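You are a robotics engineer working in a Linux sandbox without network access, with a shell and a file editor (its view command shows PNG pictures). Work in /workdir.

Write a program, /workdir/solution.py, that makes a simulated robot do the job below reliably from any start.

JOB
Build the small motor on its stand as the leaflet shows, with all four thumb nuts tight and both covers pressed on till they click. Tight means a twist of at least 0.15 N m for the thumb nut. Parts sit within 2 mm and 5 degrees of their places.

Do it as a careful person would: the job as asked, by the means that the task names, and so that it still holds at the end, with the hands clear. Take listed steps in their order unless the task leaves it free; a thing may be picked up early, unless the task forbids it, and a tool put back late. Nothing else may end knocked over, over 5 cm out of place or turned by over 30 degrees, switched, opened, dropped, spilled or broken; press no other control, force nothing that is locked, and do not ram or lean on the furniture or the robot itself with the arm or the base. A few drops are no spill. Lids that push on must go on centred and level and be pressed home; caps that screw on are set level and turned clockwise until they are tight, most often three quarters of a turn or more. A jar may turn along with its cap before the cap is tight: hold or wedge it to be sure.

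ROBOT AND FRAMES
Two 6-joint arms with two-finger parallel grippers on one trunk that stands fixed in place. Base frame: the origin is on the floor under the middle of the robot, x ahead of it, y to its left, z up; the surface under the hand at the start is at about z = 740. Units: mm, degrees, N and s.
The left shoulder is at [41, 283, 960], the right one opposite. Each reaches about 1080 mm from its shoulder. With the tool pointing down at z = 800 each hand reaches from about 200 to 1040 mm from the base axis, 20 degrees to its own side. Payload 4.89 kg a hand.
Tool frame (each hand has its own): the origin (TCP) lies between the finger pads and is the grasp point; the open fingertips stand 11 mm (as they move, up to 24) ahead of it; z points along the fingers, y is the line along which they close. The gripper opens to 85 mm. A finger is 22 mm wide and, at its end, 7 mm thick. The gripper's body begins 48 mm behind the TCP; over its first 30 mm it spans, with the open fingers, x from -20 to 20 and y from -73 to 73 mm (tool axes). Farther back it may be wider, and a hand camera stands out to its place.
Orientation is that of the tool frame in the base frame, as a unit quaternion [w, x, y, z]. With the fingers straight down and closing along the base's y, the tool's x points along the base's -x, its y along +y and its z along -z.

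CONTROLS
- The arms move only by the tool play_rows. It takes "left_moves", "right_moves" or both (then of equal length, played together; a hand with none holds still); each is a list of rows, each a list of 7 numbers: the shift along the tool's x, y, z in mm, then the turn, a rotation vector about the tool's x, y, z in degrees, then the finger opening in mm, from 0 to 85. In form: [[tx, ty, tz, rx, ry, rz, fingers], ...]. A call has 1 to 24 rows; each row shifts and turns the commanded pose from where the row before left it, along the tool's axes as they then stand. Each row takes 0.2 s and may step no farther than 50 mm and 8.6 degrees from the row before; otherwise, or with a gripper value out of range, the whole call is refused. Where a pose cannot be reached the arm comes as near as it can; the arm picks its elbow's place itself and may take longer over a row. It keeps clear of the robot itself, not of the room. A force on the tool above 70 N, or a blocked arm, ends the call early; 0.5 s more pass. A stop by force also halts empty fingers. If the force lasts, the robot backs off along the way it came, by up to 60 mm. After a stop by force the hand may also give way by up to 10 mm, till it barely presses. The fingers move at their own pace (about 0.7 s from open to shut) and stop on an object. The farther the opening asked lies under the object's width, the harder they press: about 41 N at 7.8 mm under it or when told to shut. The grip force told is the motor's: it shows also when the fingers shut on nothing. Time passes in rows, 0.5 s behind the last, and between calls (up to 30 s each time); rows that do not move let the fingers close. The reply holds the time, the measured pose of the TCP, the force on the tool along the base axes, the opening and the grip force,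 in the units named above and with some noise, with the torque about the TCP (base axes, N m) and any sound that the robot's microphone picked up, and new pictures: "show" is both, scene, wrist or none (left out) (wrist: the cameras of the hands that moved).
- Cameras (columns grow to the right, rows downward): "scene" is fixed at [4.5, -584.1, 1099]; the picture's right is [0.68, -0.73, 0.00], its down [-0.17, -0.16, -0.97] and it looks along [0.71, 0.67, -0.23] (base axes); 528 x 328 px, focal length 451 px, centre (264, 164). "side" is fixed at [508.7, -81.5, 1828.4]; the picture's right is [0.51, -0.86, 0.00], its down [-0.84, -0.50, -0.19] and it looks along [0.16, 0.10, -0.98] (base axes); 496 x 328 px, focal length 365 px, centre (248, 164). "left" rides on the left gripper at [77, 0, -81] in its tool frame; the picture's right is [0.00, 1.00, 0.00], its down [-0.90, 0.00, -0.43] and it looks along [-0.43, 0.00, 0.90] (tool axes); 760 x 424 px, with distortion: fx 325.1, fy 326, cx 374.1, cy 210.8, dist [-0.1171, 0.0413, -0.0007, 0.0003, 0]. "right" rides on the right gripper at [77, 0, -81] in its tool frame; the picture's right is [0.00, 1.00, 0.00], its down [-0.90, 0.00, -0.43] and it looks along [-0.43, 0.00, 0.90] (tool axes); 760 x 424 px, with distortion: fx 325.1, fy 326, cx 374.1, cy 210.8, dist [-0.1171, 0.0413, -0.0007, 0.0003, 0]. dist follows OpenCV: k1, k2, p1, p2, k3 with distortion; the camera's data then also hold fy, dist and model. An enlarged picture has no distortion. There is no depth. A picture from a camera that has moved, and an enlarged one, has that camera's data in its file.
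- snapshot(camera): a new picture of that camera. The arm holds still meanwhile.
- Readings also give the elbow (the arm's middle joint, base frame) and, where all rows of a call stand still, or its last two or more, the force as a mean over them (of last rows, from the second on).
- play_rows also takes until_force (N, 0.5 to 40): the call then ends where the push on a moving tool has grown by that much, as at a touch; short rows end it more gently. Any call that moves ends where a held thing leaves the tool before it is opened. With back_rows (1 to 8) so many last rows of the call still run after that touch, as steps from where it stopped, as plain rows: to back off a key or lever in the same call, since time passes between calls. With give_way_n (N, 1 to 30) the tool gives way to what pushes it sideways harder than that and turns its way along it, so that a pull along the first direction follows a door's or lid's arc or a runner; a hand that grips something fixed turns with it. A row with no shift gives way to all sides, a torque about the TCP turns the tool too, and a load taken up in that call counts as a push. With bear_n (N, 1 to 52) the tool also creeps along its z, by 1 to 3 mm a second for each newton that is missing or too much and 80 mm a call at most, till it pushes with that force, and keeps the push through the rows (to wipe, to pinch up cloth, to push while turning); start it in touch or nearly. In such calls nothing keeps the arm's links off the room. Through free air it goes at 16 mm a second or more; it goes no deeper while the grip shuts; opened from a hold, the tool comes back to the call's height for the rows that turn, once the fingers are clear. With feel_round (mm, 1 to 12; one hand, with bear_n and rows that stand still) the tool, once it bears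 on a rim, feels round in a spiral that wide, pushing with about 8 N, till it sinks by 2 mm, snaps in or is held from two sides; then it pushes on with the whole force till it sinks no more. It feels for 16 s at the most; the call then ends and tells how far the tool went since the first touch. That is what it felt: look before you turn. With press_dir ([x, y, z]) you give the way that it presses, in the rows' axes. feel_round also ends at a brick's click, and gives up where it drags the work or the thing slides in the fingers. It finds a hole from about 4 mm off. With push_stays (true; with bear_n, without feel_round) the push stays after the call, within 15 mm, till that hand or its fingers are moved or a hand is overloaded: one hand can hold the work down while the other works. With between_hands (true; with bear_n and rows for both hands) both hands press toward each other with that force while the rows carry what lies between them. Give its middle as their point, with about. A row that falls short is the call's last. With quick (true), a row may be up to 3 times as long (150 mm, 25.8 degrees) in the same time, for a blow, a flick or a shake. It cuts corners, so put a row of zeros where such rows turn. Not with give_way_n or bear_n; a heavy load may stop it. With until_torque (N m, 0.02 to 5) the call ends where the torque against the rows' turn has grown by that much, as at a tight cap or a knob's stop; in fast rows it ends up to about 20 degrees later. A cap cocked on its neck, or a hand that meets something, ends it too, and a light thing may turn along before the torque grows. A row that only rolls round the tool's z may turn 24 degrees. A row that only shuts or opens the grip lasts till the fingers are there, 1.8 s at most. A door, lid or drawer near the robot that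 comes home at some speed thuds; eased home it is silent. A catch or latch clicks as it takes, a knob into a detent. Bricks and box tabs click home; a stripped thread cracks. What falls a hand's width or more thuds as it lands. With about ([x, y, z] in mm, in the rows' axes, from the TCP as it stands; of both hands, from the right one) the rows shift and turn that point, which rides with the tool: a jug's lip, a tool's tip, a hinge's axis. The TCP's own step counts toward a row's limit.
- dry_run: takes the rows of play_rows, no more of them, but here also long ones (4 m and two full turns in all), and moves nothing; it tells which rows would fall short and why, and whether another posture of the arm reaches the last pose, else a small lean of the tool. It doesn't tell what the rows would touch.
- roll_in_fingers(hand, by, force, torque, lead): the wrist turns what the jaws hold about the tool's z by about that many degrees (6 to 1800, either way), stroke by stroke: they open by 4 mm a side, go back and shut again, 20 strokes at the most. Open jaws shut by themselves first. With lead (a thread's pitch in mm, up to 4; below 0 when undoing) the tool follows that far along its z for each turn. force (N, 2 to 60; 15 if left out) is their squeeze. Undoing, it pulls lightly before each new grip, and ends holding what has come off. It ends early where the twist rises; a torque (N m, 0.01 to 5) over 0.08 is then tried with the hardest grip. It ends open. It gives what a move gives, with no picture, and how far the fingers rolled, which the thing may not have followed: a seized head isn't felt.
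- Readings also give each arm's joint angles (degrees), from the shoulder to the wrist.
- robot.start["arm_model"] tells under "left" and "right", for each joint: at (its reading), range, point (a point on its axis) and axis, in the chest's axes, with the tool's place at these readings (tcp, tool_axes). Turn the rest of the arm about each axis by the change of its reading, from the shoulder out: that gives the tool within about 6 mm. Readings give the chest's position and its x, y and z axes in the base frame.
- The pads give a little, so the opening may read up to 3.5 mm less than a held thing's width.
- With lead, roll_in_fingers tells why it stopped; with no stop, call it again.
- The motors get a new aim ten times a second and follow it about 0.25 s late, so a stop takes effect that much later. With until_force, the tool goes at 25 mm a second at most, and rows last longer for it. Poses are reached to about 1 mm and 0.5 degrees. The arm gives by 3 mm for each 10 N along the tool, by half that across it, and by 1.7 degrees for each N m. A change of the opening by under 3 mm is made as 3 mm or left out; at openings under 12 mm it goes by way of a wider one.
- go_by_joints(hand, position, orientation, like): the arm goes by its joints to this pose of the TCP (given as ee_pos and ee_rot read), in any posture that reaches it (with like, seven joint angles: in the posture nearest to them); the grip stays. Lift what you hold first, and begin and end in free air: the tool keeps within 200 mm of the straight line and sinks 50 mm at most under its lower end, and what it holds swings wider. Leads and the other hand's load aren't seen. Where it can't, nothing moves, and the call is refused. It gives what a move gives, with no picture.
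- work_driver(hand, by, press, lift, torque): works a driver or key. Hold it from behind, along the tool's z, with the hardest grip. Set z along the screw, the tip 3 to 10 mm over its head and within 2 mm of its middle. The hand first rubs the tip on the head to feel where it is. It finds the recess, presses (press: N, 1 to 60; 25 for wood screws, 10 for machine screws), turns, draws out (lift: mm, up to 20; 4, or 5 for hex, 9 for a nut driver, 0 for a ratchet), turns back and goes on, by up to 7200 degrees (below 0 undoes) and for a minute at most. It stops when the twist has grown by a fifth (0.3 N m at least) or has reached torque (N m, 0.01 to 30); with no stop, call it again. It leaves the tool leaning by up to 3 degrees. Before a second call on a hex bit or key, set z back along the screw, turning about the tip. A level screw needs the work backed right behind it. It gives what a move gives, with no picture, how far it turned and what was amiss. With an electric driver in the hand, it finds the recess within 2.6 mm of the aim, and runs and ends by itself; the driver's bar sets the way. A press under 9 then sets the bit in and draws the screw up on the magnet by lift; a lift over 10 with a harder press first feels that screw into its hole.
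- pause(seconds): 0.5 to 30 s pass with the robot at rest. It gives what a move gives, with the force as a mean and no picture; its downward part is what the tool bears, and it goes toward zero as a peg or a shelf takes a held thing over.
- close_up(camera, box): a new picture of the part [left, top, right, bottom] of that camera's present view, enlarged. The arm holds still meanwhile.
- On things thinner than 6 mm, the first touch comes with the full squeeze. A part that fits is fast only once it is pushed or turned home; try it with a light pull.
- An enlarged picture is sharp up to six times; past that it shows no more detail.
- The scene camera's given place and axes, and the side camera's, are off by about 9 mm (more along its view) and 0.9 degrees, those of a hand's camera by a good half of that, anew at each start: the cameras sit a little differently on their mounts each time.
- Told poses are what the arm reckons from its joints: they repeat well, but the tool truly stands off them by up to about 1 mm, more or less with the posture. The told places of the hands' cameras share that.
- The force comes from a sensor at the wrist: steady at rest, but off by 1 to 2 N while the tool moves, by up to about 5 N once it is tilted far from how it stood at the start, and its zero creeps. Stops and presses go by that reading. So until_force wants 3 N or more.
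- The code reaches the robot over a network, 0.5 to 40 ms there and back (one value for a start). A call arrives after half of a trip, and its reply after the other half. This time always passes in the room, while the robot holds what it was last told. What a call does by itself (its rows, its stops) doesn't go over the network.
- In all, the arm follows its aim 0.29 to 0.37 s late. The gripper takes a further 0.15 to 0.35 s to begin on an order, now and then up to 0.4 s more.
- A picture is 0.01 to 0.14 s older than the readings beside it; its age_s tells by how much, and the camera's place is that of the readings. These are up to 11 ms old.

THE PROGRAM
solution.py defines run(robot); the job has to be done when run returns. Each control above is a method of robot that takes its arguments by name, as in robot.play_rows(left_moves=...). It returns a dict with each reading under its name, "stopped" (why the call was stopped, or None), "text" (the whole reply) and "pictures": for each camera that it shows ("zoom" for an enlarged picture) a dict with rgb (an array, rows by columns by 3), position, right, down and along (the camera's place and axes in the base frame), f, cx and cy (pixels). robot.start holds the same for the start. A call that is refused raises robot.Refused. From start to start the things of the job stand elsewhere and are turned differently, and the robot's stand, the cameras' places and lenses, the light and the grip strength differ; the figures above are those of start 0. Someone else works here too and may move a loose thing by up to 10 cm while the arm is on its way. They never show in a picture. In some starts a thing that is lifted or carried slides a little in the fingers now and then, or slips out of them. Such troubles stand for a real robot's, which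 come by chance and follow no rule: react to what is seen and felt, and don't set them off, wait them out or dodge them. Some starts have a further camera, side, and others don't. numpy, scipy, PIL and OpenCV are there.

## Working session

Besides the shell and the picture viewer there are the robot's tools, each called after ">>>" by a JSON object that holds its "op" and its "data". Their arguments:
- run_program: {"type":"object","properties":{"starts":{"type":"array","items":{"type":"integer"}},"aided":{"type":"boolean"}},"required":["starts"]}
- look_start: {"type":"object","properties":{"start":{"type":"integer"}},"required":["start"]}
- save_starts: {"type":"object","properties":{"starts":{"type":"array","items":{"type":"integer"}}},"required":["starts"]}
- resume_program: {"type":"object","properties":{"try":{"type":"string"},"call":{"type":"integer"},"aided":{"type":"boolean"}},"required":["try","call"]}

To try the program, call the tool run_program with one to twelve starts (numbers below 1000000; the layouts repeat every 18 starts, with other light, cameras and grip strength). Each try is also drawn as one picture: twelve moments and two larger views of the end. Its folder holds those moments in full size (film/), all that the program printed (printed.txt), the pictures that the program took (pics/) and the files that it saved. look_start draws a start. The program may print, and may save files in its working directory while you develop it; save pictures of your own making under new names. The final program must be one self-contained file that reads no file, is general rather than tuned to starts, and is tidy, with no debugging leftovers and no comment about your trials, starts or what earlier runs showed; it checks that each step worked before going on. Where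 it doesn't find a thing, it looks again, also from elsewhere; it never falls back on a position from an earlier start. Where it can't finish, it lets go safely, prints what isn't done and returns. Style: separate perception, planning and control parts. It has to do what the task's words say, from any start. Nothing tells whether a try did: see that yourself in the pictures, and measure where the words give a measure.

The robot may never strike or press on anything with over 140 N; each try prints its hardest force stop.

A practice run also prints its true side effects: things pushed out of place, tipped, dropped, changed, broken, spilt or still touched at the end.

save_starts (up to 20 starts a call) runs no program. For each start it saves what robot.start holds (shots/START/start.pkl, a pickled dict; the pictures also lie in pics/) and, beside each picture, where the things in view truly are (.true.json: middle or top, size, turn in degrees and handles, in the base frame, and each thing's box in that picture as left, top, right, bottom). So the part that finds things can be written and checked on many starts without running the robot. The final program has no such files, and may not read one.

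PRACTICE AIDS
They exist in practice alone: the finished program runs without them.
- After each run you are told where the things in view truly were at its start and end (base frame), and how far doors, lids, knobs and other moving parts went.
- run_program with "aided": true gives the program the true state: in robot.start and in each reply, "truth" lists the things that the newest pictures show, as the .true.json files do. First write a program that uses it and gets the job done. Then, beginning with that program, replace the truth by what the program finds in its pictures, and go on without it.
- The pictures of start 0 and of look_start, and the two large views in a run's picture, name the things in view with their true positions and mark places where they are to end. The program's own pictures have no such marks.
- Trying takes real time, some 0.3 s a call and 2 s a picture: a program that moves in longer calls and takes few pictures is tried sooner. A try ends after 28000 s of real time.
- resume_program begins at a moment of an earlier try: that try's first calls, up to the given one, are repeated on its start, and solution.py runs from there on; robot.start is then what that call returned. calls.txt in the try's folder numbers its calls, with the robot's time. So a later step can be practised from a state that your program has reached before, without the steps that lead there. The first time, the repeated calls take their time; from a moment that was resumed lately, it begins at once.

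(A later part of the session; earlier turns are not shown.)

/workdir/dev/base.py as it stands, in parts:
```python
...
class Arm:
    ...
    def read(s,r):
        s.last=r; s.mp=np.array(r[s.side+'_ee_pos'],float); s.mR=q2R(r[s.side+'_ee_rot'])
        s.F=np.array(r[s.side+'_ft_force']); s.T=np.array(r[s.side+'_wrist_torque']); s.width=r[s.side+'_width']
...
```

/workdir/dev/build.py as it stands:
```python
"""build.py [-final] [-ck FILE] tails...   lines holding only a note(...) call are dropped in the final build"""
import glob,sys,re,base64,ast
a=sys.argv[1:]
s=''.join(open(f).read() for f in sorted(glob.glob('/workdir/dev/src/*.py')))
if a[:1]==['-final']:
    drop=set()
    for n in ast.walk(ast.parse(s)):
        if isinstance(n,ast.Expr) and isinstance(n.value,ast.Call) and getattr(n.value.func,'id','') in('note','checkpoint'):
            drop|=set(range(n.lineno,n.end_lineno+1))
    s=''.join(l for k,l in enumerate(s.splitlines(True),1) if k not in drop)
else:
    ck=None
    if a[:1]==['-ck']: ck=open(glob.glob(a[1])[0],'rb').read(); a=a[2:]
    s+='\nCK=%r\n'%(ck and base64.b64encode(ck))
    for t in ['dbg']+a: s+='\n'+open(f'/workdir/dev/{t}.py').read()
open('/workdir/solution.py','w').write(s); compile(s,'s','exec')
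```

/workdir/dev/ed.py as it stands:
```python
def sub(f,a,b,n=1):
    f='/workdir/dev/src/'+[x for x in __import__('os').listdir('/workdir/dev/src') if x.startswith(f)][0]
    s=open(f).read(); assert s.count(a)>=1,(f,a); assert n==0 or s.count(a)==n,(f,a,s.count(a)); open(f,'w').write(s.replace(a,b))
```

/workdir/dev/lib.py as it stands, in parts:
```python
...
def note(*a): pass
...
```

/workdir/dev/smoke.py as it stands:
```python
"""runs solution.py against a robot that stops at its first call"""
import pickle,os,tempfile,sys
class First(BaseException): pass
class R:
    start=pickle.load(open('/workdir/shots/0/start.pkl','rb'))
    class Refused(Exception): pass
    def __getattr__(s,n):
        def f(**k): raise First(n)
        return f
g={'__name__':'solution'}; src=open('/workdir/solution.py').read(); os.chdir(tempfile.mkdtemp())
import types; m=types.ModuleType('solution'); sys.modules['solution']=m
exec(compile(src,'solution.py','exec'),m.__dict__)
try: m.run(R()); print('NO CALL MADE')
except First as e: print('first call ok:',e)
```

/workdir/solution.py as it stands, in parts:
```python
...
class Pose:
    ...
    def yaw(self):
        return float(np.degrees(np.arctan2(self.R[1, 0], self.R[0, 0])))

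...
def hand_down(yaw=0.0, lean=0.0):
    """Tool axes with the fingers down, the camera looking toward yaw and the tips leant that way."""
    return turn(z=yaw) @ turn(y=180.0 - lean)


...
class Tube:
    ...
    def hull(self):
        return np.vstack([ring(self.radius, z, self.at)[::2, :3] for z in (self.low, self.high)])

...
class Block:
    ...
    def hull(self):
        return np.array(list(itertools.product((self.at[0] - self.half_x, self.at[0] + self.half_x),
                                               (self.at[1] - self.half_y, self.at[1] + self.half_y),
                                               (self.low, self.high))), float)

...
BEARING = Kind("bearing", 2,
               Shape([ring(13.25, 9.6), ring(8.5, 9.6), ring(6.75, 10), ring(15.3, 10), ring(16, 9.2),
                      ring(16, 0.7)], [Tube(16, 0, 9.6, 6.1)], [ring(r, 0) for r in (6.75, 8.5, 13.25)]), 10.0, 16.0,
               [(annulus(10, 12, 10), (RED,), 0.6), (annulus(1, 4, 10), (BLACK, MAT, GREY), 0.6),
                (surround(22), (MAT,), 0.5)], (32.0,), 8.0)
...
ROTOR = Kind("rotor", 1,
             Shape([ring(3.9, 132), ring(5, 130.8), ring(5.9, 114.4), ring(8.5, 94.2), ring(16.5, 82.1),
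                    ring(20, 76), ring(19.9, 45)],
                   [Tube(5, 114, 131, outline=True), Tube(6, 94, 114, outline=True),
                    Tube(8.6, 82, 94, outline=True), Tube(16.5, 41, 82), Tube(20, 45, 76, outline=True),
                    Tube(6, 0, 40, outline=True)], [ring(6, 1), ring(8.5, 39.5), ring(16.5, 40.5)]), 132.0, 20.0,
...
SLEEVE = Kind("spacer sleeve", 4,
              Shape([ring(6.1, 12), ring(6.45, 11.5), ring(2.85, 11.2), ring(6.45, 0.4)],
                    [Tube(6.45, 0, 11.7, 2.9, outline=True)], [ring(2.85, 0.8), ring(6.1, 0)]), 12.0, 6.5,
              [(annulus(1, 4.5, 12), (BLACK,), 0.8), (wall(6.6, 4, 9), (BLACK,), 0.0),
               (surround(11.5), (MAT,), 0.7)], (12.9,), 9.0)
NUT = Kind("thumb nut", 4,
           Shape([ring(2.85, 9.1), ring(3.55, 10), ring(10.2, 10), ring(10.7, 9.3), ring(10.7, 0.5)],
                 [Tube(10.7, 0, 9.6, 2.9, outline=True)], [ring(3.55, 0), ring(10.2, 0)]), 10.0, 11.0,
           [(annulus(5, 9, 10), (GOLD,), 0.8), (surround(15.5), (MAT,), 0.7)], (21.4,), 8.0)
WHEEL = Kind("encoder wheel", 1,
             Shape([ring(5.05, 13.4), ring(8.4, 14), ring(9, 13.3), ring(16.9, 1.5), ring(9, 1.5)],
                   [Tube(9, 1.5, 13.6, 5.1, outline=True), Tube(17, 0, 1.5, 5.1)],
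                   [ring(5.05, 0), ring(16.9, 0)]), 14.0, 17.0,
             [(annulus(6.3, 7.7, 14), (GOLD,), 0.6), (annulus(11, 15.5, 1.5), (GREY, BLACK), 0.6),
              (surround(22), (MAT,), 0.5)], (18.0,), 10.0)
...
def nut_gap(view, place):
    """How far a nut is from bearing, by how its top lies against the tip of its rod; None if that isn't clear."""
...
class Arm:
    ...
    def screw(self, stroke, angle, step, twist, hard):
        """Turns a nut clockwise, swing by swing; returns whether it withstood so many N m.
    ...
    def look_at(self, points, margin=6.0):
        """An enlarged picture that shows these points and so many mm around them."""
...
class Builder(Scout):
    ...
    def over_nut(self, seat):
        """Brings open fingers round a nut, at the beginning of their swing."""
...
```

```bash
cd /workdir && cat dev/src/40_planning.py
```

```text
# =================================================================================================
# Planning: where the parts go, what the arms reach, and how to hold a part
# =================================================================================================

@dataclass(eq=False)
class Seat:
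    """A part's place in the stand's frame."""
    kind: Kind
    at: tuple
    entry: float  # how far above its place the part first meets the motor
    rest: float = 0.0  # how far above its place the fingers leave it
    firm: bool = True  # whether it is lowered till it bears; a push on the terminal box tips the loose shield
    pushes: tuple = (4.0, 8.0, 14.0)  # the forces tried in turn where it catches
    slack: float = 2.2  # how far short of its rest it may stay
    depth: float = np.inf  # how far below its top there is room for the fingertips
    yaw: float = 0.0
    clarity: float = 0.48  # the least share of its edges that a picture shows where they belong

    def pose(self, stand, yaw=0.0):
        return stand @ upright(self.at, self.yaw + yaw)

    def middle(self, stand):
        """Where the middle of a part that lies in the seat is to be expected."""
        return self.pose(stand).apply(self.kind.middle + UP * self.rest / 2)

    def allows(self, height):
        return -2.5 < height < max(self.rest + 2.8, 3.5)

    def holds(self, pose, stand):
        """Whether a part at this pose lies in the seat."""
        off = self.pose(stand).inverse() @ pose
        return (np.hypot(*off.p[:2]) < 2.5 and self.allows(off.p[2]) and off.tilt < 4.5
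                and not (self.kind.period and abs(wrap(off.yaw, self.kind.period)) > 5))


CROSSWISE = [RODS[k] for k in (0, 2, 1, 3)]
SEATS = [Seat(BLOCK, (BOX_X, -14.3, -3.5), 12.3, 1.5, False, (3.0, 5.0), depth=11.0, yaw=-90.0),
         Seat(CAPACITOR, (BOX_X, 11.5, -3.5), 12.3, 1.5, False, (3.0, 5.0), depth=12.0, yaw=-90.0),
         Seat(LID, (BOX_X, 0, 0.5), 10.0, 4.5, False, (3.0,), slack=5.0, yaw=-90.0, clarity=0.66),
         Seat(BEARING, (0, 0, 0), 7.5, 3.8, False, slack=1.5, depth=5.0),
         Seat(STATOR, (0, 0, 0), 3.0, slack=1.3),
         Seat(ROTOR, (0, 0, -30), 42.0),
         Seat(BEARING, (0, 0, 64.3), 38.0),
         Seat(SHIELD, (0, 0, 60.6), 32.5, pushes=(4.0, 6.0)),
         *[Seat(SLEEVE, (*at, 71.6), 24.5) for at in CROSSWISE],
         *[Seat(NUT, (*at, 83.6), 12.5, 4.4) for at in CROSSWISE],
         Seat(WHEEL, (0, 0, 84.5), 18.0),
         Seat(COVER, (0, 0, 71.6), 12.5, 2.5)]

SIDES = {"left": 1.0, "right": -1.0}
UPPER_ARM, FOREARM, WRIST_OFFSET, WRIST_LINK, WRIST_TO_TCP = 425.0, 392.0, 134.0, 100.0, 242.0


def arm_posture(side, tool):
    """For a tool pose: the reach to spare, the wrist's roll, and points along the forearm and wrist."""
    sign = SIDES[side]
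    shoulder = vec(60, 420 * sign, 960)
    wrist = tool.p - WRIST_TO_TCP * tool.R[:, 2]
    d = wrist - shoulder
    bearing = np.arctan2(d[1], d[0]) + sign * np.arcsin(min(WRIST_OFFSET / np.hypot(d[0], d[1]), 1))
    left = vec(-np.sin(bearing), np.cos(bearing), 0)
    link = unit(np.cross(tool.R[:, 2], left))
    bend = wrist - WRIST_LINK * link
    end = bend + sign * WRIST_OFFSET * left
    span = np.linalg.norm(end - shoulder)
    along = (end - shoulder) / span
    foot = (span ** 2 + UPPER_ARM ** 2 - FOREARM ** 2) / (2 * span)
    elbow = shoulder + foot * along + np.sqrt(max(UPPER_ARM ** 2 - foot ** 2, 0)) * np.cross(along, left)
    roll = np.degrees(np.arctan2(-link @ tool.R[:, 1], -link @ tool.R[:, 0]))
    knots = [elbow, end, bend, wrist, tool.p - 150 * tool.R[:, 2]]
    links = np.vstack([np.linspace(a, b, n) for a, b, n in zip(knots, knots[1:], (12, 5, 4, 4))])
    return UPPER_ARM + FOREARM - span, roll, links


def reaches(side, tool, spare=6.0):
    margin, roll, _ = arm_posture(side, tool)
    return margin >= spare and abs(roll) <= 166


@functools.lru_cache(None)
def hand_points(opening):
    """Points over the outside of the hand, in the tool frame."""
    points = []
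    for k, solid in enumerate(hand_solids(opening)):
        spacing = 5.5 if k < 6 else 10.0
        for z in np.linspace(solid.low, solid.high, int((solid.high - solid.low) / (1.8 * spacing)) + 2):
            if isinstance(solid, Tube):
                points.append(ring(solid.radius, z)[::4, :3])
            else:
                points += [frame(solid.half_x, solid.half_y, z, solid.at, spacing=spacing)[:, :3], solid.hull()]
    return np.unique(np.vstack(points).round(1), axis=0)


def lowest_of_hand(tool, opening):
    return tool.apply(hand_points(round(opening)))[:, 2].min()


def clearance(side, tool, opening, obstacles, enough=25.0):
    """The least distance from the hand and the arm to the obstacles."""
    points, links = hand_points(round(opening)), arm_posture(side, tool)[2]
    hand = tool.apply(points)
    least = min(enough, hand[points[:, 2] < -12, 2].min() - TABLE_Z - 3, links[:, 2].min() - TABLE_Z - 58)
    for shape, pose in obstacles:
        least = min(least, shape.distance(pose.local(links)).min() - 55)
        if shape.distance(pose.local(tool.p - 45 * tool.R[:, 2])) < 125 + least:
            least = min(least, shape.distance(pose.local(hand)).min())
    return least


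def way(side, a, b, count):
    """Tool poses from a to b, turning the way round that the wrist's range allows."""
    yaws = [hand_yaw(pose.R) for pose in (a, b)]
    leans = [turn(z=-yaw) @ pose.R for yaw, pose in zip(yaws, (a, b))]
    swing = wrap(yaws[1] - yaws[0])
    roll = arm_posture(side, b)[1] - arm_posture(side, a)[1]
    swing += 360 * round((roll - swing) / 360)
    tip = turn_vector(leans[1] @ leans[0].T)
    count = count(np.hypot(abs(swing) + np.linalg.norm(tip) / 2, np.linalg.norm(tip))) if callable(count) else count
    return [Pose(a.p + s * (b.p - a.p), turn(z=yaws[0] + s * swing) @ turn(*(s * tip)) @ leans[0])
            for s in np.arange(1, count + 1) / count]


def passable(side, a, b, opening, obstacles):
    """Whether the hand can go straight from one pose to another."""
    return all(reaches(side, pose, 1.0) and clearance(side, pose, opening, obstacles, 6.0) > 5
               for pose in way(side, a, b, 8)[:-1])


def row_between(a, b):
    """The row that takes the tool from pose a to pose b."""
    return np.concatenate([a.local(b.p), turn_vector(a.R.T @ b.R)]).round(4)


CARRY_Z = 900.0  # a carried part's foot passes above all that stands on the bench
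HOVER_Z = 928.0  # and so do an empty hand's tips, with its TCP at this height


@dataclass
class Grip:
    """A way to hold a part: the part's pose in the tool frame, and its width between the pads."""
    side: str
    lean: float
    held: Pose
    width: float
    depth: float
    kind: Kind = None
    play: float = 14.0  # how much wider than the part the fingers open on their way to it
    aside: float = 0.0  # how far the part's middle lies off the middle between the pads

    @property
    def opening(self):
        return min(self.width + self.play, 85.0)

    @property
    def pivot(self):
        """How far ahead of the TCP the middle of the pads' hold lies."""
        return fingertip(self.width) - self.depth / 2

    def tool(self, part_pose):
        return part_pose @ self.held.inverse()

    def over(self, part_pose):
        """The tool's pose with the fingertips just clear of the part's top."""
        tool = self.tool(part_pose)
        return tool.raised(self.kind.highest(part_pose) - lowest_of_hand(tool, self.width) + 6)

    def aloft(self, part_pose):
        """The tool's pose with the part lifted for carrying."""
        lowest = self.kind.lowest(part_pose) if self.kind else part_pose.p[2]
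        return self.tool(part_pose.raised(max(CARRY_Z - lowest, 12.0)))


def make_grip(side, top, depth, width, yaw=0.0, lean=0.0, aside=0.0):
    """A grip from above on a thing as high as top, the hand turned by yaw against it and shifted aside."""
    R, offset = hand_down(yaw, lean), min(6.0, lean / 3) + aside
    height = top - depth + (11 - offset) * np.sin(np.radians(lean))
    return Grip(side, lean, Pose(UP * height - R @ vec(offset, 0, fingertip(width)), R).inverse(), width, depth)


def grips_on(kind, side, lean, depth):
    for yaw in (0, 90, 180, 270) if kind.period else (0,):
        width = kind.widths[0 if yaw % 180 or not kind.period else 1]
        for aside in (0.0, -4.0, 4.0) if kind in (BLOCK, CAPACITOR) else (0.0,):
            grip = make_grip(side, kind.height, min(depth, kind.depth), width, yaw, lean, aside)
            yield replace(grip, kind=kind), abs(aside) / 2 + (width - min(kind.widths)) / 4 * (kind is LID)


LEANS = (0.0, 4.0, 8.0, 14.0, 22.0, 30.0, 36.0, 44.0)
ANY_YAW = np.arange(-165, 166, 15)


def stance_cost(grip, part_pose, obstacles, opening, least=2.0):
    """How awkward it is to hold a part at this pose, coming from above; None if it can't be done."""
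    low, high = grip.tool(part_pose), grip.aloft(part_pose)
    if not (reaches(grip.side, low) and reaches(grip.side, high, 3.0)):
        return None
    room = clearance(grip.side, low, opening, obstacles)
    if room >= least:
        room = min(room, clearance(grip.side, high, opening, obstacles) + 10)
    if room < least or (room < 24 and any(clearance(grip.side, low.raised(lift), opening, obstacles, 2.0) < least / 2
                                          for lift in (20, 40, 60, 80))):
        return None
    return 60 / (room + 1) + abs(hand_yaw(low.R)) / 45 + 30 / (arm_posture(grip.side, low)[0] + 5)


def best_stance(grip, part_pose, yaws, obstacles, opening):
    """Of the part's pose turned by each of the yaws, the least awkward: (cost, pose), or None."""
    best, poses = None, [part_pose.nudged(vec(0, 0, 0, 0, 0, yaw)) for yaw in yaws]
    for pose in sorted(poses, key=lambda p: abs(hand_yaw(grip.tool(p).R))):
        if best is None or abs(hand_yaw(grip.tool(pose).R)) / 45 + 2.3 < best[0]:
            cost = stance_cost(grip, pose, obstacles, opening)
            if cost is not None and (best is None or cost < best[0]):
                best = (cost, pose)
    return best


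@dataclass
class Plan:
    """One hand takes a part from source to goal; a round part counts as turned so as to suit the grip."""
    part: Part
    grip: Grip
    source: Pose
    goal: Pose
    cost: float
    fits: bool = False  # whether the goal is the part's seat
    taker: Grip = None  # the other hand's grip, if the goal is in the air and that hand takes the part over


def plan_carry(part, goal, goal_yaws, obstacles, depth=np.inf, leans=LEANS):
    """The best way for one hand to take a part to the goal, turned by one of goal_yaws; None if there is none."""
    best, source_yaws = None, (0.0,) if part.kind.period else ANY_YAW - part.pose.yaw
    for lean, side in itertools.product(leans, SIDES):
        if best is not None and lean / 2 + 4.6 > best.cost:
            break
        for grip, penalty in grips_on(part.kind, side, lean, depth):
            end = best_stance(grip, goal, goal_yaws, obstacles, min(grip.width + 8, 85))
            start = end and best_stance(grip, part.pose, source_yaws, obstacles, grip.opening)
            if start:
                cost = start[0] + end[0] + lean / 2 + penalty
                if (best is None or cost < best.cost) and passable(side, grip.aloft(start[1]), grip.aloft(end[1]),
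                                                                   grip.width, obstacles):
                    best = Plan(part, grip, start[1], end[1], cost)
    return best


def plan_fitting(part, seat, stand, obstacles, leans=LEANS):
    yaws = np.arange(0, 360, seat.kind.period) if seat.kind.period else ANY_YAW
    plan = plan_carry(part, seat.pose(stand).raised(seat.rest), yaws, obstacles, seat.depth, leans)
    return plan and replace(plan, fits=True)


def free_spots(radius, near, stand, obstacles, count=6):
    """Places on the bench with room for a part of this radius and for the fingers round it, the handiest first."""
    points = np.array([stand.apply((x, y, 8 - STAND_HEIGHT)) for x in range(-170, 81, 10)
                       for y in range(-380, 381, 10)])
    room = np.min([shape.distance(pose.local(points + UP * z)) for shape, pose in obstacles for z in (0, 45)], 0)
    room -= radius
    merit = np.minimum(room, 70) - np.linalg.norm((points - near)[:, :2], axis=1) / 6
    spots = []
    for k in np.argsort(-merit):
        if room[k] > 25 and len(spots) < count and all(np.linalg.norm(points[k] - spot) > 55 for spot in spots):
            spots.append(points[k])
    return [vec(*spot[:2], TABLE_Z) for spot in spots]


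def plan_relay(part, seat, stand, obstacles):
    """A way to bring a part to a place on the bench from which an upright hand can fit it; or None."""
    best = None
    for spot in free_spots(part.kind.radius, vec(680, 0, TABLE_Z), stand, obstacles):
        first = plan_carry(part, upright(spot), ANY_YAW[1::2], obstacles)
        second = first and plan_fitting(Part(part.kind, first.goal), seat, stand, obstacles, LEANS[:4])
        if second:
            first.cost += second.cost
            if best is not None:
                return min(best, first, key=lambda plan: plan.cost)
            best = first
    return best


def plan_press(top, sides, obstacles):
    """The grip of shut fingers on a top face, and the face's pose turned to suit it; None if out of reach."""
    for lean, side in itertools.product(LEANS[:4], sides):
        grip = make_grip(side, 0.0, 0.0, 0.0, 0.0, lean)
        stance = best_stance(grip, top, ANY_YAW, obstacles, 0.0)
        if stance:
            return grip, stance[1]
    return None


LID_POINT, RIM_POINT = vec(BOX_X, 0, 28.5), vec(18, 0, 7.5)


def lid_press_pose(stand, yaw, lean):
    """The wide-open hand with one fingertip on the lid and the other on the far rim of the bearing's seat."""
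    span = RIM_POINT - LID_POINT
    R = turn(y=np.degrees(np.arctan2(-span[2], span[0]))) @ hand_down(yaw, lean)
    lift = 11 * abs(np.sin(np.radians(lean)))
    return stand @ Pose(LID_POINT + 45.5 * unit(span) + UP * lift - R[:, 2] * fingertip(85.0), R)


def plan_lid_press(stand, sides):
    """(side, yaw, lean) for that press, or None."""
    for lean, side, way_round in itertools.product((0.0, 4.0, 8.0), sides, (-1, 1)):
        yaw, tip = 90 * way_round * SIDES[side], -lean * way_round
        tool = lid_press_pose(stand, yaw, tip)
        if reaches(side, tool, 8.0) and reaches(side, tool.raised(HOVER_Z - tool.p[2]), -25.0):
            return side, yaw, tip
    return None


@dataclass
class Stroke:
    """One clockwise swing of the hand about a nut's axis."""
    grip: Grip
    first: float
    last: float

    def pace(self, step):
        """The degrees a row; only a mere roll may go fast."""
        return min(step, 8.4 if self.grip.lean else 24.0)

    def swings(self, angle, step):
        """An angle in swings that each fit into one call."""
        longest = min(self.first - self.last - 4, 23.5 * self.pace(step))
        return [min(longest, angle - done) for done in np.arange(0, angle - 1, longest)]

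    def rows(self, angle, step):
        """Rows that swing the hand clockwise by an angle."""
        count = int(np.ceil(abs(angle) / self.pace(step)))
        return [row_between(*(self.grip.tool(upright((0, 0, 0), yaw)) for yaw in (0.0, -angle / count)))] * count


def plan_stroke(axis, sides, obstacles):
    """The longest swing about a seated nut; far from the robot the hand has to lean and swings less far."""
    best, best_merit = None, 0.0
    for lean, side in itertools.product((0.0, 5.0, 9.0, 14.0, 20.0), sides):
        grip = make_grip(side, NUT.height, 7.5, NUT.widths[0], 0.0, lean)
        yaws = np.arange(162, -163, -9) - arm_posture(side, grip.tool(upright(axis)))[1]
        tools = [grip.tool(upright(axis, yaw)) for yaw in yaws]
        free = [reaches(side, tool, 4.0) and clearance(side, tool, grip.width + 9, obstacles) > 1.5 for tool in tools]
        for (run,) in ndimage.find_objects(ndimage.label(free)[0]):
            stroke = Stroke(grip, yaws[run.start], yaws[run.stop - 1])
            if stroke.first - stroke.last - 3 * lean > best_merit:
                best, best_merit = stroke, stroke.first - stroke.last - 3 * lean
        if best_merit > 200:
            break
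    return best
```

```bash
cd /workdir && sed -n '373p;1981p' solution.py; cat dev/ed.py; cat > dev/lint.py <<'EOF'
"""unused names in solution.py"""
import ast,re,collections
src=open('/workdir/solution.py').read(); t=ast.parse(src)
words=collections.Counter(re.findall(r'[A-Za-z_]\w*',src))
for n in ast.walk(t):
    if isinstance(n,(ast.FunctionDef,ast.ClassDef)) and words[n.name]<2 and not n.name.startswith('__'): print('unused def',n.name)
    if isinstance(n,ast.FunctionDef):
        st={x.id for x in ast.walk(n) if isinstance(x,ast.Name) and isinstance(x.ctx,ast.Store)}|{a.arg for a in n.args.args}
        ld={x.id for x in ast.walk(n) if isinstance(x,ast.Name) and isinstance(x.ctx,ast.Load)}
        u=st-ld-{'_','self'}
        if u: print('unused in',n.name,u)
for n in t.body:
    if isinstance(n,ast.Assign):
        for x in ast.walk(n):
            if isinstance(x,ast.Name) and isinstance(x.ctx,ast.Store) and words[x.id]<2: print('unused global',x.id)
    if isinstance(n,(ast.Import,ast.ImportFrom)):
        for a in n.names:
            if words[a.asname or a.name]<2: print('unused import',a.name)
for k,l in enumerate(src.splitlines(),1):
    if len(l)>120: print('long',k,l[:60])
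EOF
python dev/lint.py
```

```text
WAISTS = {SLEEVE: 8.5, NUT: 6.5, BEARING: 6.5, WHEEL: 0.75, ROTOR: 61.0}  # where a lying part is held, if off its middle
            (-20, 200, -80), (-20, -200, 80), (-100, 0, 0), (-60, -700, -20), (-60, 700, 20)]  # x, y from the stand; yaw
def sub(f,a,b,n=1):
    f='/workdir/dev/src/'+[x for x in __import__('os').listdir('/workdir/dev/src') if x.startswith(f)][0]
    s=open(f).read(); assert s.count(a)>=1,(f,a); assert n==0 or s.count(a)==n,(f,a,s.count(a)); open(f,'w').write(s.replace(a,b))
unused in leaning_grips {'yaw'}
unused in sides {'eye'}
unused in tighten {'place'}
long 373 WAISTS = {SLEEVE: 8.5, NUT: 6.5, BEARING: 6.5, WHEEL: 0.75, 
long 1981             (-20, 200, -80), (-20, -200, 80), (-100, 0, 0), 
```

```bash
cd /workdir && python - <<'EOF'
import sys; sys.path.insert(0,'dev')
from ed import sub
sub('20_','WAISTS = {SLEEVE: 8.5, NUT: 6.5, BEARING: 6.5, WHEEL: 0.75, ROTOR: 61.0}  # where a lying part is held, if off its middle',
 'WAISTS = {SLEEVE: 8.5, NUT: 6.5, BEARING: 6.5, WHEEL: 0.75, ROTOR: 61.0}  # where these are held when they lie')
sub('60_','''LOOKOUTS = [(-30, 140, 35),''','''# Where a hand looks round from: x and y from the stand, and its yaw.
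LOOKOUTS = [(-30, 140, 35),''')
sub('60_','''(-60, 700, 20)]  # x, y from the stand; yaw''','''(-60, 700, 20)]''')
sub('45_','''    (yaw, width, point), R = pinch, hand_down(pinch[0], lean)
''','''    yaw, width, point = pinch
    R = hand_down(yaw, lean)
''')
sub('70_','''        stroke, place = self.over_nut(seat)
        tight = self.arm.screw(stroke, 720, step, twist, hard=True)
        note(" gap", nut_gap(self.arm.look_at(hull(NUT, place), 8), place))
''','''        stroke, _ = self.over_nut(seat)
        tight = self.arm.screw(stroke, 720, step, twist, hard=True)
''')
sub('50_','''        A light grip does for a nut that runs free, but slides round one that bears.
''','''        A light grip does for a nut that runs free, but slides round one that bears. One that withstands the
        twist gets a little more for good measure.
''')
EOF
python dev/build.py -final && python dev/smoke.py && python dev/lint.py; cp -r dev/src dev/old/src_031; cp solution.py dev/old/final_031.py
```

```text
first call ok: play_rows
unused in sides {'eye'}
```

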